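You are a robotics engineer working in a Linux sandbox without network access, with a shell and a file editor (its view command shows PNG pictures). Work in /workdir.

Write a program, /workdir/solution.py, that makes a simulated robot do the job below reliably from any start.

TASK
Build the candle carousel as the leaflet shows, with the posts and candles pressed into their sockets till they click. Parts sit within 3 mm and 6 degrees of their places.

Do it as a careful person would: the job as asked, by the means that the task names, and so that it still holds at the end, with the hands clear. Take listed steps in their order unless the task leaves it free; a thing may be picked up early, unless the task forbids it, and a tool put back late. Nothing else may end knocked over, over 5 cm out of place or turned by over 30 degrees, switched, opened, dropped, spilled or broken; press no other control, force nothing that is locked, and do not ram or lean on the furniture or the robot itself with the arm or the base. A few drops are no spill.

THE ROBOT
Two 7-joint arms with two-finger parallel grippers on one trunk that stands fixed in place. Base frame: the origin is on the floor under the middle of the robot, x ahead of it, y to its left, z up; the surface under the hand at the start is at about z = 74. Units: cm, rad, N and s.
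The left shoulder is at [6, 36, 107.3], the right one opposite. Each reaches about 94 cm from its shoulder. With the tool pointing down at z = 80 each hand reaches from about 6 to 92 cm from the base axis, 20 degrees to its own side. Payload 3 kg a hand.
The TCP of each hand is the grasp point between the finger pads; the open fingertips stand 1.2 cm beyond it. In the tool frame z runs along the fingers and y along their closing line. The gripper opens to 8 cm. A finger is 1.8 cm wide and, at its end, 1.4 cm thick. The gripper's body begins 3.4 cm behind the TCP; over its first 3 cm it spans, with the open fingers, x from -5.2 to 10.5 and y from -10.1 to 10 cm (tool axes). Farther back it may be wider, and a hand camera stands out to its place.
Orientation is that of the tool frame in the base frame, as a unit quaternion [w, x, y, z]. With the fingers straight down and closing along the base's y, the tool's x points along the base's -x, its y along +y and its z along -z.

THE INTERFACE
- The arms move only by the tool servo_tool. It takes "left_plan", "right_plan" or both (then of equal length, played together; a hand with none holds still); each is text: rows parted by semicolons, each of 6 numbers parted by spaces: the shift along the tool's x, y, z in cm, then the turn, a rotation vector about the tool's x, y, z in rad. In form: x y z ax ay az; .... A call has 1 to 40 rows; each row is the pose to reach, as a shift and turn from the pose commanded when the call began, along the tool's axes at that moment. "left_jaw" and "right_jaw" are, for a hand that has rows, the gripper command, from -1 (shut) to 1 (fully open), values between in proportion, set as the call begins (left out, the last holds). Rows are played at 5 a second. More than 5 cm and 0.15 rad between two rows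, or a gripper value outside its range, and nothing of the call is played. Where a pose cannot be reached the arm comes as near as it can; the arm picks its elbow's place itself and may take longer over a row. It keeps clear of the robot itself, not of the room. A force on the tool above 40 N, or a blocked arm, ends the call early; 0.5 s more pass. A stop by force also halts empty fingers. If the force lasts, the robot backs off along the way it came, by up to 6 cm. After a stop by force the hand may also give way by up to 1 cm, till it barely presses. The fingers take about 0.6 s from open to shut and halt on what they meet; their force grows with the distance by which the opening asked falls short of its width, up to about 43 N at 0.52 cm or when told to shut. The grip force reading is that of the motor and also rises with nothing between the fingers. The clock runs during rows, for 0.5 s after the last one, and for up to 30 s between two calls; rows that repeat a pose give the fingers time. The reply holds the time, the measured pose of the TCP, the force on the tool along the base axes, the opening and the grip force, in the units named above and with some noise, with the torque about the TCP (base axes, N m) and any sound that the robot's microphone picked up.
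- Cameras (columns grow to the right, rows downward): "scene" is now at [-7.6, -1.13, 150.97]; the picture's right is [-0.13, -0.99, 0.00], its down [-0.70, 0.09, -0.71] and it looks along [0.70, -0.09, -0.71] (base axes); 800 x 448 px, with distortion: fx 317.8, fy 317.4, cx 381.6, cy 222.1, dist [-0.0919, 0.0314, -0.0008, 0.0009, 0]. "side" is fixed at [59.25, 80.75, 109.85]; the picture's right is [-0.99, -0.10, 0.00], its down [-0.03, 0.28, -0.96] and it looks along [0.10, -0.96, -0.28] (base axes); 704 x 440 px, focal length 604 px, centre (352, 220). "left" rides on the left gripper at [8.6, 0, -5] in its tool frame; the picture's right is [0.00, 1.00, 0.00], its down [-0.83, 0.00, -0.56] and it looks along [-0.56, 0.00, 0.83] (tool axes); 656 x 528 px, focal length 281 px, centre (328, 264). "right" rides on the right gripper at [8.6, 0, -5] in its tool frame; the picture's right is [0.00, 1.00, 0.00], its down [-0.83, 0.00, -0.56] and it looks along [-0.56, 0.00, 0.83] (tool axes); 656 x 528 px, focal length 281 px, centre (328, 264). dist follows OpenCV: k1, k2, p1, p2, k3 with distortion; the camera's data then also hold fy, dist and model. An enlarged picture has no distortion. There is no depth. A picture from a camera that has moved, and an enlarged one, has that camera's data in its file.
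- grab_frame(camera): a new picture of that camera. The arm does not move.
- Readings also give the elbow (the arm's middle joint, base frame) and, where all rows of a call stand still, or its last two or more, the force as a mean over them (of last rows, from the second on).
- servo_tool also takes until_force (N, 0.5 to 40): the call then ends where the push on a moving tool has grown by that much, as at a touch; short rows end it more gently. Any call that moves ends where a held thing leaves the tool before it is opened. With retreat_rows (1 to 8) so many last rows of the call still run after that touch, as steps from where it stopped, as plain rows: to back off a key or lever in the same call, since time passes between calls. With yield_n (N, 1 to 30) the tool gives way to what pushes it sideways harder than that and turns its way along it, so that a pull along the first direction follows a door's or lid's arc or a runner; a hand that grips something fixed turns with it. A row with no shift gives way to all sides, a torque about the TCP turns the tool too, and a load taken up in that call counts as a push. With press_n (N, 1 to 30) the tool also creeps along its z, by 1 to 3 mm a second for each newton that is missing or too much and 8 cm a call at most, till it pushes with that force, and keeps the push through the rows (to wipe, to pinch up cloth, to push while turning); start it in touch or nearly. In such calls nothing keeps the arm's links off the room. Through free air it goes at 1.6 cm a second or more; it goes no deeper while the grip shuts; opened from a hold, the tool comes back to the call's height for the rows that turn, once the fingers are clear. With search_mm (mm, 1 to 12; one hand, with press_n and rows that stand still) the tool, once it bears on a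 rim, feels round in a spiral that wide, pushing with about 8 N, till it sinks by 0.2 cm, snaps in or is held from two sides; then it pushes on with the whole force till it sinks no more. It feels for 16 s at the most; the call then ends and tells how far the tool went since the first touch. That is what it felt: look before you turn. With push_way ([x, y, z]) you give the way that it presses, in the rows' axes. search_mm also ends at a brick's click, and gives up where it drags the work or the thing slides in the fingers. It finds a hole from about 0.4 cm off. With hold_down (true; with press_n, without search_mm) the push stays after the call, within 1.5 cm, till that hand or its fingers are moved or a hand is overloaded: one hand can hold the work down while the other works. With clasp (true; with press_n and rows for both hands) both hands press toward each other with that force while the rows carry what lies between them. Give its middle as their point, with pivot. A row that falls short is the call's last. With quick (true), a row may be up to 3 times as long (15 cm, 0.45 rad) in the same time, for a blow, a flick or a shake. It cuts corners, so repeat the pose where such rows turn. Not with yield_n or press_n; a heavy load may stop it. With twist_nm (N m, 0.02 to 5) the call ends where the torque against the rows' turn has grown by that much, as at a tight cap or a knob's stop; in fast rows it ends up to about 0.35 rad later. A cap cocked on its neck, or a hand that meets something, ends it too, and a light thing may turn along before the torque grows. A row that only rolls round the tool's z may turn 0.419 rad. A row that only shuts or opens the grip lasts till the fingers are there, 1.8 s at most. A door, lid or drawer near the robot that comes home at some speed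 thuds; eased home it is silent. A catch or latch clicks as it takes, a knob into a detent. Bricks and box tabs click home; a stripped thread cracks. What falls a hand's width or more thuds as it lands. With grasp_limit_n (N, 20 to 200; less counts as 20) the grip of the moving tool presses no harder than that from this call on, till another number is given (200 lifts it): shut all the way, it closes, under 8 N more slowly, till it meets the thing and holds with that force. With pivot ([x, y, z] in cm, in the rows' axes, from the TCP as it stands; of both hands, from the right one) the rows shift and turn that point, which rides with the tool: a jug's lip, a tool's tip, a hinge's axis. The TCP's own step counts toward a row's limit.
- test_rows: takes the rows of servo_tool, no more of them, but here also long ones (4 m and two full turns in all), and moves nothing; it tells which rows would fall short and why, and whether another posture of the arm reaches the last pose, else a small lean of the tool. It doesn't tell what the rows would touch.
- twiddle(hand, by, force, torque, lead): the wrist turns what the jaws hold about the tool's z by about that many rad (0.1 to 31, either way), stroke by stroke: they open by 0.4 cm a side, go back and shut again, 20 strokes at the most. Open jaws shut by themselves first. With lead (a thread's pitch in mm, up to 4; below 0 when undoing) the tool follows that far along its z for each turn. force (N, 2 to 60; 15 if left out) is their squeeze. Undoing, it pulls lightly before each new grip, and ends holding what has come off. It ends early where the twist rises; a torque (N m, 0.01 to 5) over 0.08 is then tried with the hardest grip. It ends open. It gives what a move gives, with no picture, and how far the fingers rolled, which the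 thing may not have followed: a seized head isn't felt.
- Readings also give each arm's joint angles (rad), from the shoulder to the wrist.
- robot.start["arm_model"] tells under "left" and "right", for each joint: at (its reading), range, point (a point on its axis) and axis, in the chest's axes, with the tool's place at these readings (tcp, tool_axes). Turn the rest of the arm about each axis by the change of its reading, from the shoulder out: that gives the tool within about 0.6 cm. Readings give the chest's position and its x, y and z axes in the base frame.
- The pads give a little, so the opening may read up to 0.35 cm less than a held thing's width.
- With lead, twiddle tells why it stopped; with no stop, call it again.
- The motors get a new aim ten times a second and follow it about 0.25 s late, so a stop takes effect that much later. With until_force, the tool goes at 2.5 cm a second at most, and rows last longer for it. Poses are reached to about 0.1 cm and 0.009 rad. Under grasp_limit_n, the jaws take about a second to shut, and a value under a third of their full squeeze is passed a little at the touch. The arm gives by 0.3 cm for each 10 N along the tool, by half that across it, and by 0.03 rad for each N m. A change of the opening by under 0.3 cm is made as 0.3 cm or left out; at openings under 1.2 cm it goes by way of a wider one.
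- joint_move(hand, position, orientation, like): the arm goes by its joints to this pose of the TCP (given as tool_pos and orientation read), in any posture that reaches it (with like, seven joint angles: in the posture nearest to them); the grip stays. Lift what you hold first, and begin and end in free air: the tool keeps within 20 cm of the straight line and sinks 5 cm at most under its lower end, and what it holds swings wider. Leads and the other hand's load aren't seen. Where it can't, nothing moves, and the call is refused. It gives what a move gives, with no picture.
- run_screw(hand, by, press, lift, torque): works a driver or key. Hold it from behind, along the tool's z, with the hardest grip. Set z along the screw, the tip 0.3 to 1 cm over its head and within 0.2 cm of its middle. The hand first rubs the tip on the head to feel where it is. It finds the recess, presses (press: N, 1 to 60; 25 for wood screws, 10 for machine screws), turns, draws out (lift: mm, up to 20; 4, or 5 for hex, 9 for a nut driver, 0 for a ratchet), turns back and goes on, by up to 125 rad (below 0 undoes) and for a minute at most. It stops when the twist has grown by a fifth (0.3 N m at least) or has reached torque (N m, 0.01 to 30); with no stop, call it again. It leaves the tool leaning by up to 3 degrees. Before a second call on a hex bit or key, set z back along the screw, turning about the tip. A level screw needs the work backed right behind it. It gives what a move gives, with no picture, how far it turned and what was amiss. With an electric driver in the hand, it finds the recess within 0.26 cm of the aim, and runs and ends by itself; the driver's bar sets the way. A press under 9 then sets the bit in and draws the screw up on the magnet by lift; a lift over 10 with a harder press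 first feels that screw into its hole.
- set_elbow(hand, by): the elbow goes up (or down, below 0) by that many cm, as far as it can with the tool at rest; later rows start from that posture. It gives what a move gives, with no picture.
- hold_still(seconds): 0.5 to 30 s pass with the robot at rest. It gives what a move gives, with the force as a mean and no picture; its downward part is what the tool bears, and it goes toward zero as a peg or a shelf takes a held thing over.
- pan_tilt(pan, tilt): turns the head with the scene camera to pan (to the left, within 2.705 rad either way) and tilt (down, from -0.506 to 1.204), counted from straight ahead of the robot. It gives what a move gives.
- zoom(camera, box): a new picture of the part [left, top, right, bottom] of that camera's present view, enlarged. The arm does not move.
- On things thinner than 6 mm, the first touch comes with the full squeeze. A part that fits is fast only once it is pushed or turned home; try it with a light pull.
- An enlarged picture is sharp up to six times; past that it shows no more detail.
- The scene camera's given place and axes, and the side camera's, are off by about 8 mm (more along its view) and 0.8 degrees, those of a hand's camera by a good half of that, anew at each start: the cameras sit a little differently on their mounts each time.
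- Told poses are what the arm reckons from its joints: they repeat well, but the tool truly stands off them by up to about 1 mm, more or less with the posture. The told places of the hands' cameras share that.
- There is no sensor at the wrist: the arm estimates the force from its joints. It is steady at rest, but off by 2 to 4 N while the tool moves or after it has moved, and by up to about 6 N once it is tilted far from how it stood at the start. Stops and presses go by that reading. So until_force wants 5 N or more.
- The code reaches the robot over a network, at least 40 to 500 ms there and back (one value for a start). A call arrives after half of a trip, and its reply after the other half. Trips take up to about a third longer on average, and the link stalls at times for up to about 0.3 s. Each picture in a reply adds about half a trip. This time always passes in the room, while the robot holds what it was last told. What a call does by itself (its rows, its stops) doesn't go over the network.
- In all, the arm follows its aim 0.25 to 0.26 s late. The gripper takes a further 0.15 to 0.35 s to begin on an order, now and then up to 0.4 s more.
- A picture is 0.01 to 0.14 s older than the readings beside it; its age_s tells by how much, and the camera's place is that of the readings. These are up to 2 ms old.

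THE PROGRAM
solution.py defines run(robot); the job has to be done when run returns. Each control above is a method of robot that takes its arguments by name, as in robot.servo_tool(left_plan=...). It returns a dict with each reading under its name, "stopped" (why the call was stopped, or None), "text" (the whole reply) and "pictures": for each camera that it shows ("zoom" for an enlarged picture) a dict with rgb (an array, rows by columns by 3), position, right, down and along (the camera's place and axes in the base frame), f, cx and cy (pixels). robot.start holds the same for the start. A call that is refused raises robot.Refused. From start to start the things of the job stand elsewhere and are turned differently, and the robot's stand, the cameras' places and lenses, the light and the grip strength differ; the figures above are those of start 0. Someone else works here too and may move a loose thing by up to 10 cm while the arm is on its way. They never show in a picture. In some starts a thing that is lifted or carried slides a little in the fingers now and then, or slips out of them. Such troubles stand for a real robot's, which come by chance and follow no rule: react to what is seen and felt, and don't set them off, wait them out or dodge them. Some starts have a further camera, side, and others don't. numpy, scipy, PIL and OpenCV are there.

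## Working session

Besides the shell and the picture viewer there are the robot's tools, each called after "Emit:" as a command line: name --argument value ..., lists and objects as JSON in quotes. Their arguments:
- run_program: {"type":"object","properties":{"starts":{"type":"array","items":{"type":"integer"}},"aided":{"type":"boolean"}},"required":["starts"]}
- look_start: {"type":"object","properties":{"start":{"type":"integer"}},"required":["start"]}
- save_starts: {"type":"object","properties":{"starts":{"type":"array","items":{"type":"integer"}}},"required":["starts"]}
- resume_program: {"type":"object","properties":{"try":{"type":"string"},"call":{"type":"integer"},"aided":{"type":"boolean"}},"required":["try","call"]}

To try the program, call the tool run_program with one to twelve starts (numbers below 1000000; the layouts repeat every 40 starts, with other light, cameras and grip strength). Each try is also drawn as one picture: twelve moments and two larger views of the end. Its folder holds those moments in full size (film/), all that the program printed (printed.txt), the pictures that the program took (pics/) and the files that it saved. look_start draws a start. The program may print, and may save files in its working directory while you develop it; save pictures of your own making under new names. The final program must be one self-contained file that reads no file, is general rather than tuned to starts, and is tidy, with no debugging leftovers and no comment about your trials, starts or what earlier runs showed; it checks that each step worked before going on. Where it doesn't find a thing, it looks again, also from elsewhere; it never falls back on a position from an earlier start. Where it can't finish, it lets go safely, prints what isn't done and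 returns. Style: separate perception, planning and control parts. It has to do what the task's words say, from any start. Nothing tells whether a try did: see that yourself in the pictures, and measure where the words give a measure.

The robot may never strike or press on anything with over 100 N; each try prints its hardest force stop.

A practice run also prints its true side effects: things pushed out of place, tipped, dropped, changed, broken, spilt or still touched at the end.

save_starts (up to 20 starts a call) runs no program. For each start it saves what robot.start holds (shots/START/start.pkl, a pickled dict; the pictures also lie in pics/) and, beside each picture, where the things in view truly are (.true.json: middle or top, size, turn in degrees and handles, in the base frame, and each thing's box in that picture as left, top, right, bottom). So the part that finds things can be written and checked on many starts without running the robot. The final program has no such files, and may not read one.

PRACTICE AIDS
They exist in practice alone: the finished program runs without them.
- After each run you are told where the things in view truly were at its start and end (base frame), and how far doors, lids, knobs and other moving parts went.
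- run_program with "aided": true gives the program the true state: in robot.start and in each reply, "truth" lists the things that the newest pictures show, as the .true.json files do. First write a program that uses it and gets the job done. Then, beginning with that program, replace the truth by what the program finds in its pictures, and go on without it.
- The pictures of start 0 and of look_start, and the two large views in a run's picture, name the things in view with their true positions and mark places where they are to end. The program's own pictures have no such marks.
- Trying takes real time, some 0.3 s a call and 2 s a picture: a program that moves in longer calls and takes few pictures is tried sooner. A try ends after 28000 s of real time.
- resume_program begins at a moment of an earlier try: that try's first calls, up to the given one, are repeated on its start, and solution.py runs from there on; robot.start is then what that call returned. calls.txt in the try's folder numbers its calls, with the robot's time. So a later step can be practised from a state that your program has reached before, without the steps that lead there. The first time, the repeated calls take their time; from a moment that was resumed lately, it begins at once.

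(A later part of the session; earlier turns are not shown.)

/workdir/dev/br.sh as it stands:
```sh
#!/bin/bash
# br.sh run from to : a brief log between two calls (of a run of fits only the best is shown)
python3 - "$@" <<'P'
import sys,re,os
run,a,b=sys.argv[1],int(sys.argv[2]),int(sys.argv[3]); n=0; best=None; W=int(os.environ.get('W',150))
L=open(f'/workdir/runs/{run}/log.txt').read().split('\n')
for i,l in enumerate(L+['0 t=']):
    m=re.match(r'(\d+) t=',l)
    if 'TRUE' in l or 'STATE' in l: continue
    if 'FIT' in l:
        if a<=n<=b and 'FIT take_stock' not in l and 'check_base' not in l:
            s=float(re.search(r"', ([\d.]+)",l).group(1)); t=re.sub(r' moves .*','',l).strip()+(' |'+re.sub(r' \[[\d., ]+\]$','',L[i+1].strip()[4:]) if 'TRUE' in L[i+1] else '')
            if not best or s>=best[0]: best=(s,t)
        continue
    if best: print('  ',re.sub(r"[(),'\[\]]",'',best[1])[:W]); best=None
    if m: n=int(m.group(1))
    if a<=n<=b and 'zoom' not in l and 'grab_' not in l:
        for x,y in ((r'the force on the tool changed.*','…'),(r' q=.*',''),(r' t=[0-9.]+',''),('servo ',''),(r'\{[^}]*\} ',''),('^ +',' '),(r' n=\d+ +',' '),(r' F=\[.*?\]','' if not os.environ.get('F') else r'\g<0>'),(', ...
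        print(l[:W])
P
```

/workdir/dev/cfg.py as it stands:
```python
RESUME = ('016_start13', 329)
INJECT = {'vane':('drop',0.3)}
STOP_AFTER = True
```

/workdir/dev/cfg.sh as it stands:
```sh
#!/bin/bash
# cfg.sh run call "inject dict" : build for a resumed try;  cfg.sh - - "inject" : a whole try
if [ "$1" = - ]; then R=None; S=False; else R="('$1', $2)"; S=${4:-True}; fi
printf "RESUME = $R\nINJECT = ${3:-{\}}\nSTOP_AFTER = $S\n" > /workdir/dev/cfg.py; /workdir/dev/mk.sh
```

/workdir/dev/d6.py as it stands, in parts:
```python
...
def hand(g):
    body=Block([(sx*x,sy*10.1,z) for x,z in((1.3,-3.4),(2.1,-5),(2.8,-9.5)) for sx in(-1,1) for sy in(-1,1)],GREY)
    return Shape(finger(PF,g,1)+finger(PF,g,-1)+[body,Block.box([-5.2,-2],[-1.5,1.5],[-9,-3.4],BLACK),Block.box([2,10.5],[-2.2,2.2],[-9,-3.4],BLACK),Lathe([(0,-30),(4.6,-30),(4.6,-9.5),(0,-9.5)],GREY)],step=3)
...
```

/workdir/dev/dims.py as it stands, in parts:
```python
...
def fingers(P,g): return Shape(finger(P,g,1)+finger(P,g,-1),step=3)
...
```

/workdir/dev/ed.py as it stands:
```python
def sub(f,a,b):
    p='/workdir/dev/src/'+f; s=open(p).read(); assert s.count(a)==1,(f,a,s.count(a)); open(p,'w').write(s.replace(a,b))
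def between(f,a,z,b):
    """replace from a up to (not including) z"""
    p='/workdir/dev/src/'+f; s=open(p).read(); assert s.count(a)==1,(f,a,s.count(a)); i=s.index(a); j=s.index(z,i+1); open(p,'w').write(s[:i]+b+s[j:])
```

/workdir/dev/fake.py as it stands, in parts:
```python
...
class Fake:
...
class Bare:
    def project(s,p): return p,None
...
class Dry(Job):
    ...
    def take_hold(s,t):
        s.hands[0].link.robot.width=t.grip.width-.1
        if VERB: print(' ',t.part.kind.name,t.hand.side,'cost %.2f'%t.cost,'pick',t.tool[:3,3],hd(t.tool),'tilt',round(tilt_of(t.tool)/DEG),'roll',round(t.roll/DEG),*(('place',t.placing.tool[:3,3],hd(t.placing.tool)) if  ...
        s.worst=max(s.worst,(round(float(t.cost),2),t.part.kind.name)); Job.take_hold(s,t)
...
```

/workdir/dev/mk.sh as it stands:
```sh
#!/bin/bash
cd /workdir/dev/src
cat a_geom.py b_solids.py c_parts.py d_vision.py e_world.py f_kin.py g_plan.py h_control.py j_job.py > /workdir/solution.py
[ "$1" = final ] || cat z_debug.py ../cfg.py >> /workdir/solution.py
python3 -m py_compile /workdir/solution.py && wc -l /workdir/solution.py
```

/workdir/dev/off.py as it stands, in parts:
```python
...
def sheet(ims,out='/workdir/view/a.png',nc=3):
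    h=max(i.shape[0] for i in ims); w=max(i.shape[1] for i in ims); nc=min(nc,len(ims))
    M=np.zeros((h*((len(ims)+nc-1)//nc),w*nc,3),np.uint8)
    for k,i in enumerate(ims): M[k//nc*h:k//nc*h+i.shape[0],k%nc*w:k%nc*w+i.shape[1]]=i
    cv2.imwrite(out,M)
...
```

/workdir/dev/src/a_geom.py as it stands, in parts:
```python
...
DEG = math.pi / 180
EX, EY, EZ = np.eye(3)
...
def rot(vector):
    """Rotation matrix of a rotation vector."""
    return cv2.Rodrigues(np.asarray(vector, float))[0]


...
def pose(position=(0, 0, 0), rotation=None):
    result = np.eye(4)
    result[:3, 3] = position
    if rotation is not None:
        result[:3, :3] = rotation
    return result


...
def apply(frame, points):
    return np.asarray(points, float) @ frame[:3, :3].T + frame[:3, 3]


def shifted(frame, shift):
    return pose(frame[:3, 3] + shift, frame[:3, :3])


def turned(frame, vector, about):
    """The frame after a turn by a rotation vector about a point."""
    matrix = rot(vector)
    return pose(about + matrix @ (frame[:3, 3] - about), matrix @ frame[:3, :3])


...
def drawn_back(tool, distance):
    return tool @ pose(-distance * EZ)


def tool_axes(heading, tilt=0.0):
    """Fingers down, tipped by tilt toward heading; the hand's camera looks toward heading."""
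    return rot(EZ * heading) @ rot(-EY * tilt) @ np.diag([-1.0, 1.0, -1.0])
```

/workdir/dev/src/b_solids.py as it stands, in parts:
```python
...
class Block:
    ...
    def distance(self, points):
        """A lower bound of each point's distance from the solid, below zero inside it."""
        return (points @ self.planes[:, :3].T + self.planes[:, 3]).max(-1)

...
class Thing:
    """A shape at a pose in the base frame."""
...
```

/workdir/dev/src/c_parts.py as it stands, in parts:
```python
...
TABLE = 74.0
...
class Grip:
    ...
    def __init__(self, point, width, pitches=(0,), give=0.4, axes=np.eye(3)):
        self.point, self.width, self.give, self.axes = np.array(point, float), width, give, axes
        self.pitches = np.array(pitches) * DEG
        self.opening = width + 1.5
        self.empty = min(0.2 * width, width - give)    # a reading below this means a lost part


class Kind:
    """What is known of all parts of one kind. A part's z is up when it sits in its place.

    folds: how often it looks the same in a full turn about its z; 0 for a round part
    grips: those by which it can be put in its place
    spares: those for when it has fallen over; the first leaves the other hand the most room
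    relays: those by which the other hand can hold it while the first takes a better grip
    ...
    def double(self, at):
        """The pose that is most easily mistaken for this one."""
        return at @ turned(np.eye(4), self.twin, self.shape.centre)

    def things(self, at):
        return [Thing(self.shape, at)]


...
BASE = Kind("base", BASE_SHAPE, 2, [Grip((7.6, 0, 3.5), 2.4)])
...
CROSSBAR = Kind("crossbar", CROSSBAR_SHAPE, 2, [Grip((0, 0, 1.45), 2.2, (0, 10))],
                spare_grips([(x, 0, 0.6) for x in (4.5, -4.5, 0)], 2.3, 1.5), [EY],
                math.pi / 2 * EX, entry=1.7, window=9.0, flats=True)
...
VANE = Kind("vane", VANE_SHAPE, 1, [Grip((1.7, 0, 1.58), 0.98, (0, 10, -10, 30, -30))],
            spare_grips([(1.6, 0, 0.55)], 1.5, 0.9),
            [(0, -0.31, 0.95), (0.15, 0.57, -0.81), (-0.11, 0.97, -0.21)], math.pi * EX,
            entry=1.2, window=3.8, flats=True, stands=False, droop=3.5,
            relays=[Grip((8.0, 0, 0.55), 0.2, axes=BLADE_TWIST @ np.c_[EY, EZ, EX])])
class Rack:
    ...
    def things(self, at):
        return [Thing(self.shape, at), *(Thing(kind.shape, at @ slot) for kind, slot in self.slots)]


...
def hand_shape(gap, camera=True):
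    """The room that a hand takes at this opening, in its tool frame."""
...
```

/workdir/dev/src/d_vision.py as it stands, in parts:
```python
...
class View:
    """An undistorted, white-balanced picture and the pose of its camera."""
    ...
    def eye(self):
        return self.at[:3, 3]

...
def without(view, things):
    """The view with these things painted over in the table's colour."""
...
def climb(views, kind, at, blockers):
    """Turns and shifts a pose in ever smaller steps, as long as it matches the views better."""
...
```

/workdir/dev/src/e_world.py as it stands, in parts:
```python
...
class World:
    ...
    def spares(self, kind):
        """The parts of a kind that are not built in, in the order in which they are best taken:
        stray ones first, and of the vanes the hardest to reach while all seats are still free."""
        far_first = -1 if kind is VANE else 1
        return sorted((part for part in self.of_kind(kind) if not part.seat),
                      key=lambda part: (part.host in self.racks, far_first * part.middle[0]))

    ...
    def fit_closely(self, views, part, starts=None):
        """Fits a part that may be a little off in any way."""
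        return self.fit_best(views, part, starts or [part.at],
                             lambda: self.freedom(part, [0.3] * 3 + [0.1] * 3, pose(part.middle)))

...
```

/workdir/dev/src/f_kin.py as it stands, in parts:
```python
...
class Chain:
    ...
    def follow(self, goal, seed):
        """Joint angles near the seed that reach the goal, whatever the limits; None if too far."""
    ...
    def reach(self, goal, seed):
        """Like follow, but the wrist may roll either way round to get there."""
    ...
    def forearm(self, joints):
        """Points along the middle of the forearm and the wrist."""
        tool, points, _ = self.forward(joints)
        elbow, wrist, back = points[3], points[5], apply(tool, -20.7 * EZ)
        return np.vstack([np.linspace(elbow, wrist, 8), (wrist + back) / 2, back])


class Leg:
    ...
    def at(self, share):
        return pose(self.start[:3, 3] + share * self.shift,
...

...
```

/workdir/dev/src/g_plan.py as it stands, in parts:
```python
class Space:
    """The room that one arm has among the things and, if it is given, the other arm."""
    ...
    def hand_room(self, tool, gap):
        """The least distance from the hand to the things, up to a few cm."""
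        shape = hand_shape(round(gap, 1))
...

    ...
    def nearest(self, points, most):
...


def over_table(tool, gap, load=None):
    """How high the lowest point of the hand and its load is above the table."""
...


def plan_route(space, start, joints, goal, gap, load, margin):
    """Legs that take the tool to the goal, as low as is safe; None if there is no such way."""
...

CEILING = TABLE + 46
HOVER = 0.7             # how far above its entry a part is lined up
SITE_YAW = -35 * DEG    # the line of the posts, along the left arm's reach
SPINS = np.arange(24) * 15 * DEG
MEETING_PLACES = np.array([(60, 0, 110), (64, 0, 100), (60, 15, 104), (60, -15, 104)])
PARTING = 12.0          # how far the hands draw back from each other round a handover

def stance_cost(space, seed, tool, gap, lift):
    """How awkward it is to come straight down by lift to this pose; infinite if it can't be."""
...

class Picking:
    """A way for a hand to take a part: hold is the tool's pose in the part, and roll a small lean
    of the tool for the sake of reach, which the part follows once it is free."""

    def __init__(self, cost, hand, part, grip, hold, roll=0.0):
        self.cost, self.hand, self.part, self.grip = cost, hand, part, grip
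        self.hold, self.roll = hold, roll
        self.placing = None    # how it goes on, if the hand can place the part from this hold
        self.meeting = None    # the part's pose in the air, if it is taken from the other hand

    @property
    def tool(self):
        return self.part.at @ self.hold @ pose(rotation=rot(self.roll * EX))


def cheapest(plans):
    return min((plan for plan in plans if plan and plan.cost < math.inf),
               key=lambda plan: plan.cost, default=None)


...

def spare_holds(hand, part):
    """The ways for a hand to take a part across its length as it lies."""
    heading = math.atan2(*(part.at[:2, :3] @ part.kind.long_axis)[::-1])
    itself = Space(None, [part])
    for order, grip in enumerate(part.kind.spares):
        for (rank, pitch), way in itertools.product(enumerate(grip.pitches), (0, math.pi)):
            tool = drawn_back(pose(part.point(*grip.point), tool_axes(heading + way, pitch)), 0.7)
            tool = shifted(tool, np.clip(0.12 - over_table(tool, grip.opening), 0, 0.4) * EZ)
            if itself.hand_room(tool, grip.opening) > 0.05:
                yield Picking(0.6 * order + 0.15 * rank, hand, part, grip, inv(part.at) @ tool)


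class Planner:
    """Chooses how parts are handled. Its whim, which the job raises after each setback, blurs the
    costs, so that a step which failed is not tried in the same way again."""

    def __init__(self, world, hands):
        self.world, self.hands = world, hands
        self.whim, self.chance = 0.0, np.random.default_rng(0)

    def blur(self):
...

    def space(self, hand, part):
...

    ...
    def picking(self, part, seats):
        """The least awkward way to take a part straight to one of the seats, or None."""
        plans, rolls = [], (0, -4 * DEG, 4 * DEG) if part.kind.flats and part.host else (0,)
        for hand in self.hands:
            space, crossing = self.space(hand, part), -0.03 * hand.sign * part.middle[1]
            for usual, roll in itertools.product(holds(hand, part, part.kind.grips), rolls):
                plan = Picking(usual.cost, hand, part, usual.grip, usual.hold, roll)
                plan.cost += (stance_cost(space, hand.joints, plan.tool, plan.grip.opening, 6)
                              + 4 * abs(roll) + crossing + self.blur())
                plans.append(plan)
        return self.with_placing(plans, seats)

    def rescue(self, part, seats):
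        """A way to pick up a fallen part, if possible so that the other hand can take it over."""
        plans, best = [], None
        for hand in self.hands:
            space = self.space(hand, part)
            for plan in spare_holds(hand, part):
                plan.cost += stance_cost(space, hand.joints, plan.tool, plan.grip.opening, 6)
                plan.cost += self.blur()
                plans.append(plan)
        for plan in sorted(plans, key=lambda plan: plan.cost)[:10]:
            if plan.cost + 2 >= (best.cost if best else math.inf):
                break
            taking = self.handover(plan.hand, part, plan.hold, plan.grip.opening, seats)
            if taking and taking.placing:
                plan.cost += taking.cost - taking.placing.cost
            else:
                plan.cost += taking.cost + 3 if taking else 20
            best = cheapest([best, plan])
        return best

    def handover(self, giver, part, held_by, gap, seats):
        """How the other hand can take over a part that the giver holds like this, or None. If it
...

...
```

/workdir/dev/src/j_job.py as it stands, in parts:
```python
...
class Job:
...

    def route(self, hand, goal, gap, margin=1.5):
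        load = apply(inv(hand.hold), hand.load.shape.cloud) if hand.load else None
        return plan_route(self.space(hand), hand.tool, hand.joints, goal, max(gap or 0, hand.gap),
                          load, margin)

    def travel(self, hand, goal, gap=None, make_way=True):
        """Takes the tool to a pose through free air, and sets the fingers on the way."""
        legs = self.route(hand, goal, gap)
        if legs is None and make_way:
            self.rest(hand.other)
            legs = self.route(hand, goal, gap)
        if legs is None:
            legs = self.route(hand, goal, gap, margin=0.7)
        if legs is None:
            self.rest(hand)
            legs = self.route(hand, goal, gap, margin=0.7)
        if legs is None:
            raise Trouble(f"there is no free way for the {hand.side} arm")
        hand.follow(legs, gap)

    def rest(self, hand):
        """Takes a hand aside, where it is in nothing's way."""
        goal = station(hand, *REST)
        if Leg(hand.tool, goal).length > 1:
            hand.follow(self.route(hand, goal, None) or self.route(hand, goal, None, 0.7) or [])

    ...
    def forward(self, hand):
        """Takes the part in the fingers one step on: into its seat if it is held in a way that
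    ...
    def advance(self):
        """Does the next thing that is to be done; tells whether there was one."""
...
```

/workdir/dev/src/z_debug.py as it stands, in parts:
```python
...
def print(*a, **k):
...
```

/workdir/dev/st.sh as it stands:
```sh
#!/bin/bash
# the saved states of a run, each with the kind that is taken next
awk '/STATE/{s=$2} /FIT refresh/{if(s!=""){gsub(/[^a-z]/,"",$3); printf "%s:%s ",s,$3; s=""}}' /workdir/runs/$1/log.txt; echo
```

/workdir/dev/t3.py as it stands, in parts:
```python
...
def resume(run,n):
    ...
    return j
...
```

Emit:
resume_program --try "016_start13" --call 329 --aided true

```text
start 13: the program ran to its end; ended at 962 s after 153 calls; force stops 0; side effects: none; picture: runs/021_start13/film.png
truly, at the start (base frame, cm): carousel base middle [78.2, -7.9, 75.8], turned -83.0 degrees; carousel turntable middle [64.2, 17.4, 75.5], turned -71.0 degrees; wooden fir tree middle [74.5, 24.5, 77.1], turned 87.0 degrees; wooden fir tree middle [75.4, 11.9, 77.1], turned 121.0 degrees; carousel crossbar middle [61.8, -5.4, 74.6], turned -97.0 degrees; fan spindle middle [89.1, 12.4, 84.3], turned -90.0 degrees; fan vane middle [64.0, -38.1, 77.7], turned -90.0 degrees; fan vane middle [68.4, -28.8, 77.7], turned 90.0 degrees; fan vane middle [72.8, -38.1, 77.7], turned -90.0 degrees; fan vane middle [77.2, -28.8, 77.7], turned 90.0 degrees; fan vane middle [81.6, -38.1, 77.7], turned -90.0 degrees; fan vane middle [86.0, -28.8, 77.7], turned 90.0 degrees; carousel post middle [89.0, 24.7, 82.4], turned 90.0 degrees; carousel post middle [89.0, 19.3, 82.4], turned 90.0 degrees; small taper candle middle [70.2, 32.0, 78.3], turned 90.0 degrees; small taper candle middle [75.7, 32.0, 78.3],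 turned 90.0 degrees
truly, at the end (base frame, cm): carousel base middle [65.3, -2.1, 75.8], turned -35.0 degrees; carousel turntable middle [65.3, -2.1, 78.0], turned -35.0 degrees; wooden fir tree middle [63.1, -5.1, 80.3], turned -95.0 degrees; wooden fir tree middle [67.4, 0.9, 80.3], turned 58.0 degrees; carousel crossbar middle [65.4, -2.1, 90.1], turned 145.0 degrees; fan spindle middle [65.4, -2.0, 87.4], turned -96.0 degrees; fan vane middle [64.0, -38.1, 77.7], turned -90.0 degrees; fan vane middle [60.1, 2.0, 95.0], turned 144.0 degrees; fan vane middle [71.1, -6.0, 94.8], turned -36.0 degrees; fan vane middle [66.3, 4.8, 94.9], turned 84.0 degrees; fan vane middle [71.8, 0.7, 94.8], turned 24.0 degrees; fan vane middle [79.2, -14.7, 74.9], turned 35.0 degrees; carousel post middle [59.1, 2.3, 83.6], turned 70.0 degrees; carousel post middle [71.6, -6.4, 83.6], turned 86.0 degrees; small taper candle middle [65.4, 6.8, 79.5], turned 40.0 degrees; small taper candle middle [57.0, -5.2, 79.5], turned 101.0 degrees
342 INJECT drop vane [ 82.  -19.5  99. ] gap 0.0
342 the vane slipped out of the fingers
458 there is no free way for the right arm
464 there is no free way for the right arm
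470 there is no free way for the right arm
476 there is no free way for the right arm
482 there is no free way for the right arm
482 Not done: 2 x vane
482 calls 482 real 156 cpu 48
```

```bash
cd /workdir; grep -v "zoom\|grab_\|FIT\|TRUE" runs/021_start13/log.txt | awk '$1>=446 && $1<=466 || /##/' | sed 's/ F=\[[^]]*\]//; s/{[^}]*}//' | cut -c1-170; dev/st.sh 021_start13
```

```text
## INJECT drop vane [ 82.  -19.5  99. ] gap 0.0
## the vane slipped out of the fingers
446 t=870.4 servo right line_up<deliver<forward n=5  p=[62.44, 0.31, 98.33] gap=0.9 q=[ 0.4  0.5  0.2  1.7 -0.1  1.  -1.9]
449 t=872.3 servo right line_up<deliver<forward n=1  p=[62.58, 0.22, 98.37] gap=0.9 q=[ 0.4  0.5  0.2  1.6 -0.1  1.  -1.9]
450 t=873.2 servo right deliver<forward n=1  p=[62.6, 0.19, 97.9] gap=0.9 q=[ 0.4  0.5  0.2  1.7 -0.1  1.  -1.9]
451 t=874.4 servo right centre<deliver<forward n=2  p=[62.49, 0.23, 97.91] gap=0.9 q=[ 0.4  0.5  0.2  1.7 -0.1  1.  -1.9]
452 t=878.0 servo right lower<<genexpr><insert n=14  p=[62.47, 0.29, 96.44] gap=0.9 q=[ 0.4  0.5  0.2  1.7 -0.1  1.  -1.9]
453 t=880.0 servo right set_gap<release<withdraw n=4  p=[62.47, 0.29, 96.44] gap=2.5 q=[ 0.4  0.5  0.2  1.7 -0.1  1.  -1.9]
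454 t=881.1 servo right withdraw<insert<deliver n=2  p=[62.43, 0.28, 102.46] gap=2.5 q=[ 0.4  0.4  0.2  1.6 -0.1  1.1 -1.9]
457 t=889.3 servo left rest<travel<take_hold n=21  p=[59.99, 46.04, 103.99] gap=8.0 q=[-0.   0.  -0.2  2.1  0.   1.  -0.2]
458 t=897.6 servo right rest<travel<take_hold n=27  p=[60.05, -46.0, 103.94] gap=2.5 q=[ 0.   0.  -0.2  2.1  0.   1.  -0.2]
## there is no free way for the right arm
459 t=901.5 servo right travel<take_stock n=10  p=[63.0, -17.99, 106.02] gap=8.0 q=[ 0.3  0.2  0.1  1.9 -0.   1.1  0.1]
460 t=904.3 servo left travel<take_stock n=10  p=[62.93, 17.95, 105.88] gap=8.0 q=[ 0.2  0.2  0.1  1.9 -0.   1.1  0.1]
463 t=909.3 servo left rest<travel<take_hold n=10  p=[60.02, 46.01, 103.92] gap=8.0 q=[-0.   0.  -0.2  2.1  0.   1.  -0.2]
464 t=913.7 servo right rest<travel<take_hold n=10  p=[60.05, -46.07, 104.02] gap=8.0 q=[-0.   0.  -0.2  2.1  0.   1.  -0.2]
## there is no free way for the right arm
465 t=917.7 servo left travel<take_stock n=10  p=[63.05, 17.95, 105.96] gap=8.0 q=[ 0.2  0.2  0.1  1.9 -0.   1.1  0.1]
466 t=920.5 servo right travel<take_stock n=10  p=[63.0, -17.94, 105.98] gap=8.0 q=[ 0.2  0.2  0.1  1.9 -0.   1.1  0.1]
## there is no free way for the right arm
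## there is no free way for the right arm
## there is no free way for the right arm
## Not done: 2 x vane
## calls 482 real 156 cpu 48
329:vane 349:vane 378:vane 407:vane 433:vane 
```

```bash
cd /workdir/dev; python3 - <<'E'
exec(open('ed.py').read())
between('g_plan.py','class Picking:','def cheapest','''class Picking:
    """A way for a hand to take a part: hold is the tool's pose in the part once it has it, and
    offset a turn of the tool from there while it grasps, which the part follows."""

    def __init__(self, cost, hand, part, grip, hold, offset=np.eye(4)):
        self.cost, self.hand, self.part, self.grip = cost, hand, part, grip
        self.hold, self.offset = hold, offset
        self.placing = None    # how it goes on, if the hand can place the part from this hold
        self.meeting = None    # the part's pose in the air, if it is taken from the other hand

    @property
    def tool(self):
        return self.part.at @ self.hold @ self.offset


''')
between('g_plan.py','def spare_holds','class Planner','''def spare_holds(hand, part, space):
    """The ways for a hand to take a part as it lies: across its length, or so far askew that the
    fingers swing it round as they shut."""
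    heading = math.atan2(*(part.at[:2, :3] @ part.kind.long_axis)[::-1])
    itself = Space(None, [part])
    for (order, usual), skew in itertools.product(enumerate(part.kind.spares), SKEWS):
        grip, point = usual.askew(skew), part.point(*usual.point)
        swung = [Thing(part.shape, turned(part.at, share * skew * EZ, point)) for share in (0.5, 1)]
        if skew and min(space.nearest(thing.cloud, 1) for thing in swung) < 0.4:
            continue
        for (rank, pitch), way in itertools.product(enumerate(grip.pitches), (0, math.pi)):
            tool = drawn_back(pose(point, tool_axes(heading + way + skew, pitch)), 0.7)
            tool = shifted(tool, np.clip(0.12 - over_table(tool, grip.opening), 0, 0.4) * EZ)
            if itself.hand_room(tool, grip.opening) > 0.05:
                hold = inv(swung[-1].at) @ tool
                yield Picking(0.6 * order + 0.15 * rank + 3 * abs(skew), hand, part, grip, hold,
                              inv(part.at @ hold) @ tool)


''')
sub('g_plan.py','''SPINS = np.arange(24) * 15 * DEG
''','''SPINS = np.arange(24) * 15 * DEG
SKEWS = np.array([0, 25, -25, 45, -45]) * DEG
''')
sub('g_plan.py','''usual.grip, usual.hold, roll)
''','''usual.grip, usual.hold,
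                               pose(rotation=rot(roll * EX)))
''')
between('g_plan.py','''            for plan in spare_holds(hand, part):''','''            taking = self.handover(''','''            for plan in spare_holds(hand, part, space):
                plan.cost += stance_cost(space, hand.joints, plan.tool, plan.grip.opening, 6)
                plan.cost += self.blur()
                plans.append(plan)
        for plan in sorted(plans, key=lambda plan: plan.cost)[:16]:
            if plan.cost + 2 >= (best.cost if best else math.inf):
                break
            if not plan_route(Space(plan.hand.chain, self.world.things()), plan.hand.tool,
                              plan.hand.joints, shifted(plan.tool, 6 * EZ), plan.grip.opening,
                              None, TIGHT):
                continue
''')
sub('g_plan.py','''CEILING = TABLE + 46
''','''CEILING = TABLE + 46
ROOMY, TIGHT = 1.5, 0.7    # how clear of things a route keeps, if it can and at the least
''')
sub('c_parts.py','''means a lost part

''','''means a lost part

    def askew(self, angle):
        """The same grip, opened wide enough for a part that lies at this angle to the fingers."""
        grip = copy.copy(self)
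        grip.opening = (self.width + 1.8 * abs(math.sin(angle))) / math.cos(angle) + 1.5
        return grip

''')
s=open('src/j_job.py').read().replace('margin=1.5','margin=ROOMY').replace('margin=0.7','TIGHT').replace('None, 0.7)','None, TIGHT)'); open('src/j_job.py','w').write(s)
E
sed -i "s/'roll',round(t.roll\/DEG)/'offset',round(np.linalg.norm(rotvec(t.offset))\/DEG)/" fake.py
cat > t4.py <<'E'
exec(open("/workdir/dev/t3.py").read().split("\nif __name__")[0])
VERB=True
import traceback
j=resume(sys.argv[1],int(sys.argv[2])); print([(p.kind.name,p.middle,p.at[2,:3]) for p in j.world.parts if not p.host and p.kind is not BASE])
for i in range(int(sys.argv[3])):
    try: j.advance()
    except Trouble as e: print('TROUBLE',e); traceback.print_exc(limit=-3); break
E
python3 t4.py 021_start13 349 3;  python3 t4.py 021_start13 433 1; ./st.sh 020_start13; python3 t4.py 020_start13 $(./st.sh 020_start13 | cut -d' ' -f2 | cut -d: -f1) 3
```

```text
[('vane', array([ 79.26, -14.78,  74.96]), array([ 0.  ,  0.31, -0.95]))]
  vane right cost 7.61 pick [ 76.85 -16.58  75.41] 60 tilt 0 offset 25 6.1s
    handover cost 1.77 giver [ 58.74  12.83 101.98] [ 0.35  0.61 -0.71] taker [-0.35 -0.61 -0.71] pitch 90 6.9s
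    handover cost 3.88 giver [ 58.72 -12.74 105.86] [ 0.35 -0.62 -0.71] taker [-0.36  0.61 -0.71] pitch 0 8.9s
[('vane', array([ 79.26, -14.78,  74.96]), array([ 0.  ,  0.31, -0.95]))]
  vane right cost 7.71 pick [ 76.82 -16.76  75.48] 80 tilt 15 offset 45 10.6s
329:vane 349:vane 375:vane 404:vane 428:vane 451:vane 
[('vane', array([78.88, -9.41, 74.94]), array([ 0.  ,  0.31, -0.95]))]
  vane right cost 9.15 pick [ 76.7  -11.71  75.48] 69 tilt 15 offset 25 1.9s
    handover cost 2.11 giver [ 58.57  12.53 102.31] [ 0.4   0.69 -0.61] taker [-0.4  -0.69 -0.61] pitch 90 4.1s
    handover cost 3.86 giver [ 58.72 -12.74 105.86] [ 0.35 -0.62 -0.71] taker [-0.36  0.61 -0.71] pitch 0 6.3s
```

```bash
cd /workdir; dev/cfg.sh 020_start13 349 "{}"; grep -c . runs/020_start13/calls.txt; sed -n '347,351p' runs/020_start13/calls.txt | cut -c1-100; grep "^34[89] " runs/020_start13/log.txt | cut -c1-80
```

```text
2675 /workdir/solution.py
501
347 702.3 s grab_frame
348 706.0 s zoom
349 706.4 s zoom
350 714.7 s servo_tool
351 719.5 s servo_tool
348 t=None zoom left search<take_stock
349 t=None zoom right search<take_stock
```

Emit:
resume_program --try "020_start13" --call 349 --aided true

```text
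start 13: the program ran to its end; ended at 1300 s after 285 calls; force stops 0; side effects: none; picture: runs/022_start13/film.png
truly, at the start (base frame, cm): carousel base middle [78.2, -7.9, 75.8], turned -83.0 degrees; carousel turntable middle [64.2, 17.4, 75.5], turned -71.0 degrees; wooden fir tree middle [74.5, 24.5, 77.1], turned 87.0 degrees; wooden fir tree middle [75.4, 11.9, 77.1], turned 121.0 degrees; carousel crossbar middle [61.8, -5.4, 74.6], turned -97.0 degrees; fan spindle middle [89.1, 12.4, 84.3], turned -90.0 degrees; fan vane middle [64.0, -38.1, 77.7], turned -90.0 degrees; fan vane middle [68.4, -28.8, 77.7], turned 90.0 degrees; fan vane middle [72.8, -38.1, 77.7], turned -90.0 degrees; fan vane middle [77.2, -28.8, 77.7], turned 90.0 degrees; fan vane middle [81.6, -38.1, 77.7], turned -90.0 degrees; fan vane middle [86.0, -28.8, 77.7], turned 90.0 degrees; carousel post middle [89.0, 24.7, 82.4], turned 90.0 degrees; carousel post middle [89.0, 19.3, 82.4], turned 90.0 degrees; small taper candle middle [70.2, 32.0, 78.3], turned 90.0 degrees; small taper candle middle [75.7, 32.0, 78.3], turned 90.0 degrees
truly, at the end (base frame, cm): carousel base middle [65.2, -1.4, 75.8], turned -35.0 degrees; carousel turntable middle [65.2, -1.5, 78.0], turned -36.0 degrees; wooden fir tree middle [63.0, -4.4, 80.3], turned -96.0 degrees; wooden fir tree middle [67.3, 1.5, 80.3], turned 58.0 degrees; carousel crossbar middle [65.2, -1.3, 90.1], turned 145.0 degrees; fan spindle middle [65.2, -1.3, 87.4], turned -96.0 degrees; fan vane middle [64.5, -8.0, 95.1], turned -96.0 degrees; fan vane middle [58.9, -4.0, 95.0], turned -156.0 degrees; fan vane middle [70.7, -5.2, 95.0], turned -36.0 degrees; fan vane middle [65.9, 5.6,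 94.8], turned 84.0 degrees; fan vane middle [71.4, 1.6, 94.9], turned 24.0 degrees; fan vane middle [59.6, 2.8, 94.9], turned 144.0 degrees; carousel post middle [58.9, 2.9, 83.6], turned 70.0 degrees; carousel post middle [71.4, -5.8, 83.6], turned 85.0 degrees; small taper candle middle [65.3, 7.4, 79.5], turned 40.0 degrees; small taper candle middle [56.9, -4.6, 79.5], turned 100.0 degrees
363 the vane has shifted in the fingers
369 the vane is not seen well in the fingers
378 the vane is not seen well in the fingers
387 the vane is not seen well in the fingers
396 the vane is not seen well in the fingers
405 the vane is not seen well in the fingers
414 the vane is not seen well in the fingers
423 the vane is not seen well in the fingers
634 The carousel is built.
634 calls 634 real 316 cpu 63
```

```bash
cd /workdir; W=130 dev/br.sh 022_start13 349 380; echo ...; W=130 dev/br.sh 022_start13 423 500 | grep -v "rest<\|travel<" | head -70
```

```text
350 left rest<travel<take_hold p=[59.96 46.06 104.0] gap=8.0
351 right travel<take_hold<pick p=[76.68 -11.73 106.01] gap=7.97
352 right travel<take_hold<pick p=[76.72 -11.7 81.5] gap=3.97
   FIT refresh vane 0.92 78.87 -9.35 74.93 43.9 161.9 | vane 78.8 -9.3 74.9 44.0 163
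354 right take_hold<pick<fetch p=[76.67 -11.69 80.53] gap=3.97
355 right take_hold<pick<fetch p=[76.78 -11.77 75.64] gap=3.97
 TEXT ['the right forearm leant on something up to 8 N'] STOP None
356 right set_gap<grasp<take_hold p=[76.69 -11.7 75.45] gap=0.9
 TEXT ['the right forearm leant on something up to 7 N'] STOP None
357 right pick<fetch p=[76.62 -11.64 76.73] gap=0.9
358 right rest<rest_both<forward p=[76.61 -11.56 104.0] gap=0.9
359 right rest<rest_both<forward p=[60.08 -45.94 104.03] gap=0.9
360 right travel<hand_over<forward p=[58.58 12.57 102.17] gap=0.9
361 left travel<hand_over<forward p=[66.28 25.77 112.74] gap=1.66
   FIT fit_closely vane 0.92 60.01 15.09 104.08 -120.3 139.0 | vane 59.9 15.0 104.0 60.0 139
## the vane has shifted in the fingers
364 left rest<rest_both<forward p=[60.03 46.01 104.0] gap=1.66
365 right rest<rest_both<forward p=[60.06 -46.04 104.06] gap=0.9
366 right travel<hand_over<forward p=[58.55 12.53 102.15] gap=0.9
367 left travel<hand_over<forward p=[66.03 25.46 113.6] gap=1.66
## the vane is not seen well in the fingers
370 right back_off<take_stock p=[58.47 12.53 107.12] gap=0.9
371 right rest<back_off<take_stock p=[60.08 -45.95 104.07] gap=0.9
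372 left travel<take_stock p=[62.98 17.96 105.98] gap=7.97
374 left rest<rest_both<forward p=[59.99 46.04 103.96] gap=7.97
375 right travel<hand_over<forward p=[58.53 12.54 102.21] gap=0.9
376 left travel<hand_over<forward p=[66.1 25.51 113.51] gap=1.7
## the vane is not seen well in the fingers
379 right back_off<take_stock p=[58.55 12.55 107.24] gap=0.9
380 right rest<back_off<take_stock p=[60.03 -46.0 104.12] gap=0.9
...
   FIT fit_closely vane 0.34 57.21 9.67 100.84 -77.0 149.8 | vane 60.0 15.0 103.9 59.0 141
## the vane is not seen well in the fingers
424 right back_off<take_stock p=[58.48 12.52 107.16] gap=0.9
   FIT fit_closely vane 0.91 60.08 -15.01 103.85 -58.7 140.6 | vane 60.0 -15.0 103.9 119.0 141
433 left hand_over<forward p=[56.87 -9.25 108.84] gap=1.73
   FIT fit_closely vane 0.91 60.05 -14.98 103.9 -59.2 140.7 | vane 60.0 -15.0 103.9 119.0 141
436 left hand_over<forward p=[57.75 -10.84 107.35] gap=1.73
437 left hand_over<forward p=[58.72 -12.55 105.82] gap=1.73
438 left set_gap<grasp<hand_over p=[58.68 -12.55 105.81] gap=0.19
439 right set_gap<release<hand_over p=[61.44 -17.53 102.14] gap=4.0
440 right hand_over<forward p=[66.11 -25.54 109.76] gap=4.0
   FIT fit_closely vane 0.88 60.3 -14.66 103.5 131.1 47.7 | vane 60.2 -14.6 103.5 142.0 48
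449 right hand_over<forward p=[62.82 -21.16 105.54] gap=2.5
   FIT fit_closely vane 0.88 60.34 -14.7 103.5 131.1 47.6 | vane 60.2 -14.5 103.5 142.0 48
452 right hand_over<forward p=[62.56 -19.16 104.17] gap=2.5
453 right hand_over<forward p=[62.24 -17.11 102.79] gap=2.5
454 right set_gap<grasp<hand_over p=[62.23 -17.13 102.79] gap=0.9
455 left set_gap<release<hand_over p=[57.97 -13.01 105.51] gap=1.7
456 left hand_over<forward p=[50.04 -6.93 112.22] gap=1.7
458 left watch<attend<deliver p=[75.99 21.51 109.32] gap=8.0
   FIT fit_held vane 0.89 59.75 2.33 99.2 145.2 1.5 | vane 59.7 2.4 99.1 145.0 1
464 right line_up<deliver<forward p=[62.21 0.73 98.63] gap=0.9
   FIT line_up vane 0.81 59.82 2.41 97.31 144.7 1.3 spindle 0.86 65.21 -1.4 87.52 83.7 1.0 | vane 59.8 2.5 97.2 145.0 1
467 right line_up<deliver<forward p=[62.09 1.13 98.46] gap=0.9
   FIT line_up vane 0.79 59.74 2.7 96.97 144.8 1.7 spindle 0.87 65.25 -1.41 87.51 83.7 1.2 | vane 59.7 2.8 96.9 144.0 2
470 right line_up<deliver<forward p=[62.1 1.21 98.56] gap=0.9
471 right deliver<forward p=[62.13 1.21 98.09] gap=0.9
472 right centre<deliver<forward p=[62.14 1.21 98.12] gap=0.9
473 right centre<deliver<forward p=[62.02 1.14 98.12] gap=0.9
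474 right centre<deliver<forward p=[62.13 1.11 98.11] gap=0.9
475 right centre<deliver<forward p=[62.13 1.2 98.12] gap=0.9
 CENTRE vane [0.03 0.03] 4 [0.03 0.03]
476 right lower<<genexpr><insert p=[62.14 1.24 96.58] gap=0.9
 TEXT ["stopped in row 14 (right hand): …
 LOWER vane [0.03 0.05 1.5  0.29 0.07] [ 0.05  0.09 -0.03  0.34  0.05]
477 right set_gap<release<withdraw p=[62.08 1.21 96.59] gap=2.5
478 right withdraw<insert<deliver p=[62.04 1.24 102.59] gap=2.5
   FIT check_seated vane 0.75 59.79 2.9 94.91 142.5 4.6 spindle 0.91 65.24 -1.44 87.53 82.6 1.4 | vane 59.7 3.0 94.8 143.0 5
 SEATED vane [ 0.03  0.04  0.06 -0.  ] False
481 left watch<attend<fetch p=[75.97 21.45 109.24] gap=8.0
482 left watch<attend<fetch p=[60.68 23.53 109.25] gap=8.0
   FIT refresh vane 0.89 81.64 -38.18 77.63 -90.0 3.8 | vane 81.6 -38.1 77.7 -90.0 4
487 right take_hold<pick<fetch p=[81.67 -35.35 84.05] gap=2.5
488 right take_hold<pick<fetch p=[81.64 -35.38 79.1] gap=2.5
489 right set_gap<grasp<take_hold p=[81.63 -35.41 79.09] gap=0.9
490 right pick<fetch p=[81.6 -35.54 81.49] gap=0.9
   FIT fit_held vane 0.93 71.24 1.56 99.22 22.4 1.5 | vane 71.2 1.6 99.2 22.0 2
496 right line_up<deliver<forward p=[68.68 0.8 98.33] gap=0.9
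   FIT line_up vane 0.92 71.28 1.78 97.13 22.3 1.6 spindle 0.9 65.16 -1.42 87.51 82.7 1.2 | vane 71.3 1.8 97.1 22.0 2
499 right line_up<deliver<forward p=[68.79 0.44 98.26] gap=0.9
```

```bash
cd /workdir/dev; grep "^35[456] " ../runs/022_start13/log.txt | cut -c1-200; grep -l "leant" ../runs/*/log.txt; cat > t2.py <<'E'
exec(open("/workdir/dev/t3.py").read().split("\nif __name__")[0])
j=resume('020_start13',349); w=j.world; h=j.hands[1]; v=w.spares(VANE)[0]
T=pose((76.7,-11.72,75.48),tool_axes(69*DEG,15*DEG)); q=h.chain.reach(T,h.joints); print(q)
for t in w.things(v):
    c=apply(inv(T),t.cloud); d=[round(float(s.distance(c).min()),1) for s in hand_shape(4.0).solids]; f=cdist(h.chain.forearm(q),t.cloud).min()-6
    if min(d)<4 or f<4: print(t.kind.name,t.middle,d,round(f,1))
print(h.chain.forearm(q))
E
python3 t2.py; ls ../runs/022_start13/film ../runs/022_start13/pics | head -30
```

```text
354 t=720.5 servo right take_hold<pick<fetch n=1  p=[76.67, -11.69, 80.53] F=[-0.6, -0.1, 1.9] gap=3.97 q=[ 0.3  0.9  0.   1.5  0.3  0.7 -1.1]
355 t=723.5 servo right take_hold<pick<fetch n=11 {'until_force': 8} p=[76.78, -11.77, 75.64] F=[0.5, 0.4, 0.6] gap=3.97 q=[ 0.3  1.   0.   1.4  0.4  0.6 -1.2]
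356 t=725.4 servo right set_gap<grasp<take_hold n=4 {'right_jaw': -1.0} p=[76.69, -11.7, 75.45] F=[0.2, 0.0, 1.0] gap=0.9 q=[ 0.3  1.   0.   1.4  0.4  0.6 -1.2]
../runs/022_start13/log.txt
[ 0.13  1.01  0.22  1.42  0.06  0.57 -1.02]
base [65.33 -2.11 75.85] [1.1, 3.7, 6.8, 3.1, 5.3, 5.5, 0.5, 0.7] 12.0
post [71.63 -6.44 83.63] [1.7, 4.5, 1.1, 4.5, 7.9, 8.4, 2.6, 1.9] 5.4
vane [ 68.47 -28.99  77.57] [10.9, 15.3, 8.5, 2.8, 12.4, 13.3, 12.4, 12.2] 10.8
vane [ 77.27 -28.99  77.57] [8.0, 12.2, 5.4, 1.3, 9.3, 9.2, 9.3, 11.1] 12.4
candle [ 65.29 -10.94  79.95] [0.2, 8.9, 5.5, 8.0, 12.3, 13.1, 6.9, 5.6] 6.9
crossbar [65.41 -2.04 90.13] [3.0, 3.8, 0.9, 7.5, 11.8, 9.5, 11.5, 8.7] 4.4
turntable [65.36 -2.07 78.06] [1.8, 7.2, 8.0, 6.4, 10.6, 11.1, 5.2, 4.3] 14.2
tree [63.25 -5.06 80.38] [3.3, 12.0, 8.6, 11.1, 15.4, 16.3, 10.0, 8.7] 11.2
[[ 36.59 -30.13 117.19]
 [ 40.82 -28.43 113.92]
 [ 45.05 -26.73 110.65]
 [ 49.28 -25.03 107.37]
 [ 53.51 -23.33 104.1 ]
 [ 57.74 -21.63 100.83]
 [ 61.96 -19.93  97.55]
 [ 66.19 -18.23  94.28]
 [ 70.49 -17.48  94.88]
 [ 74.78 -16.72  95.47]]
../runs/022_start13/film:
00_668s.png
01_706s.png
02_748s.png
03_835s.png
04_879s.png
05_930s.png
06_980s.png
07_1034s.png
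08_1089s.png
09_1208s.png
10_1273s.png
11_1300s.png

../runs/022_start13/pics:
399_zoom.json
399_zoom.png
403_zoom.json
403_zoom.png
412_zoom.json
412_zoom.png
413_zoom.json
413_zoom.png
419_zoom.json
419_zoom.png
420_zoom.json
420_zoom.png
424_left.json
424_left.png
428_zoom.json
```

```bash
cd /workdir/dev; cat > t2.py <<'E'
exec(open("/workdir/dev/t3.py").read().split("\nif __name__")[0])
r=Fake(0); ims=[]
for cam in ('scene','side'):
    P=r.start['pictures'][cam]; v=View(P); im=cv2.resize(P['rgb'][...,::-1].copy(),None,fx=1.3,fy=1.3)
    for h,c in r.ch.items():
        T,p,a=c.forward(r.q[h])
        for X,col in ((c.forearm(r.q[h]),(0,0,255)),(p[5]+np.outer([4,8,13],a[5]),(0,255,0)),(p[5]-np.outer([4,8,13],a[5]),(255,0,0))):
            for x,y in v.project(X)[0]: cv2.circle(im,(int(x*1.3),int(y*1.3)),3,col,-1)
    ims.append(im)
sheet(ims,nc=2)
j=resume('020_start13',349); w=j.world; h=j.hands[1]
T=pose((76.7,-11.72,75.48),tool_axes(69*DEG,15*DEG)); q=h.chain.follow(T,[0.3,1.,0.,1.4,0.4,0.6,-1.2]); _,p,a=h.chain.forward(q); print(q,p[5],a[5])
for d in (4,8,12): print(d,min((round(cdist([p[5]+d*a[5]],t.cloud).min(),1),t.kind.name) for t in w.parts))
E
python3 t2.py
```

```text
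[ 0.32  1.   -0.01  1.4   0.38  0.61 -1.19] [ 66.02 -16.75  94.64] [-0.02  0.97  0.24]
4 (np.float64(7.7), 'spindle')
8 (np.float64(4.1), 'spindle')
12 (np.float64(2.5), 'spindle')
```

View /workdir/view/a.png

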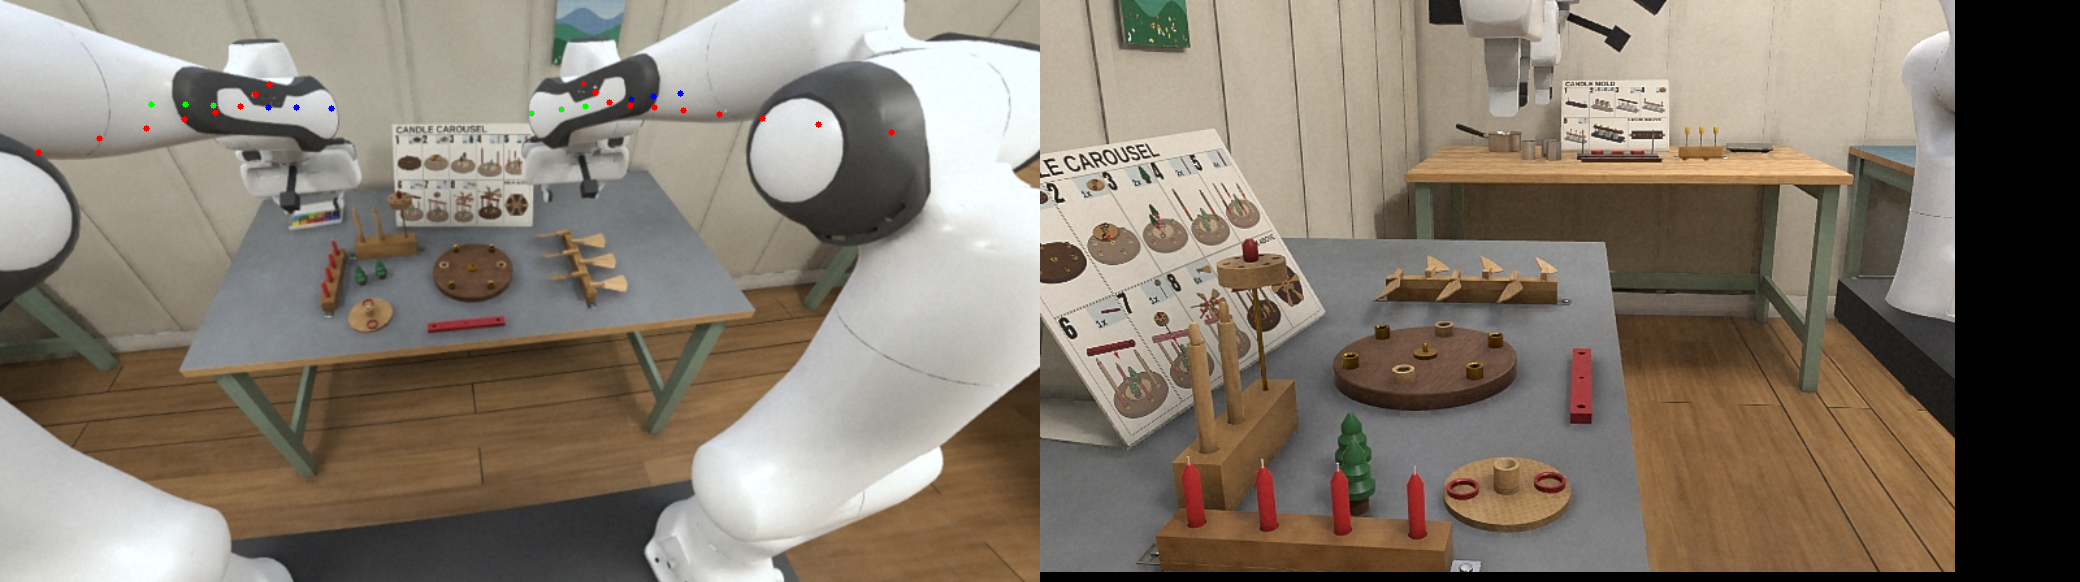

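```bash
cd /workdir/dev; python3 - <<'E'
exec(open('ed.py').read())
between('f_kin.py','    def forearm','class Leg','''    def forearm(self, joints):
        """Points in the forearm and in the wrist, which bulges to one side."""
        tool, points, axes = self.forward(joints)
        elbow, wrist, back = points[3], points[5], apply(tool, -20.7 * EZ)
        line = np.linspace(elbow, wrist, 8)
        bulge = line[-5:] + np.outer((2.5, 4, 5.5, 7, 7.5), self.roll_sign * axes[5])
        return np.vstack([line, bulge, (wrist + back) / 2, back])


''')
between('e_world.py','''        score, at = climb([without''','''        if kind is CROSSBAR and part.at[2, 2]''','''        score, at = climb([without(view, others) for view in views], kind, part.at, others)
        starts = [part.at, at] if score > 0.25 else [part.at]
        if kind.twin is not None:
            starts += [kind.double(start) for start in starts]
        found = self.fit_closely(views, part, starts)
''')
E
(python3 fake.py 0 1 2 3 > /tmp/f1 &  python3 fake.py 8 9 10 11 > /tmp/f2; wait); cat /tmp/f1 /tmp/f2 | grep -v built; python3 t4.py 020_start13 349 3
```

```text
0 calls 293 rows 1871 minslack 0.17 swivel 0.89 worst (3.71, 'vane') site [65. -2.] 43s
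1 calls 288 rows 1906 minslack 0.09 swivel 0.77 worst (3.7, 'vane') site [65. -2.] 47s
2 calls 297 rows 1912 minslack 0.16 swivel 1.02 worst (3.74, 'vane') site [65. -2.] 46s
3 calls 295 rows 1921 minslack 0.16 swivel 1.09 worst (3.76, 'vane') site [65. -6.] 48s
8 calls 298 rows 2080 minslack 0.08 swivel 1.00 worst (3.69, 'vane') site [65. -2.] 48s
9 calls 291 rows 1886 minslack 0.17 swivel 0.95 worst (3.67, 'vane') site [65. -3.] 47s
10 calls 294 rows 1834 minslack 0.07 swivel 0.77 worst (3.69, 'vane') site [65. -5.] 47s
11 calls 294 rows 1896 minslack 0.16 swivel 0.87 worst (3.67, 'vane') site [65. -5.] 46s
[('vane', array([78.88, -9.41, 74.94]), array([ 0.  ,  0.31, -0.95]))]
  vane right cost 10.20 pick [ 76.64 -11.87  75.5 ] -111 tilt 30 offset 25 1.4s
    handover cost 1.90 giver [ 60.   -18.13 102.67] [-0.    0.87 -0.5 ] taker [ 0.   -0.87 -0.5 ] pitch 90 2.2s
    handover cost 3.87 giver [ 58.72 -12.74 105.86] [ 0.35 -0.62 -0.71] taker [-0.36  0.61 -0.71] pitch 0 4.1s
```

```bash
cd /workdir; dev/cfg.sh - -
```

```text
2678 /workdir/solution.py
```

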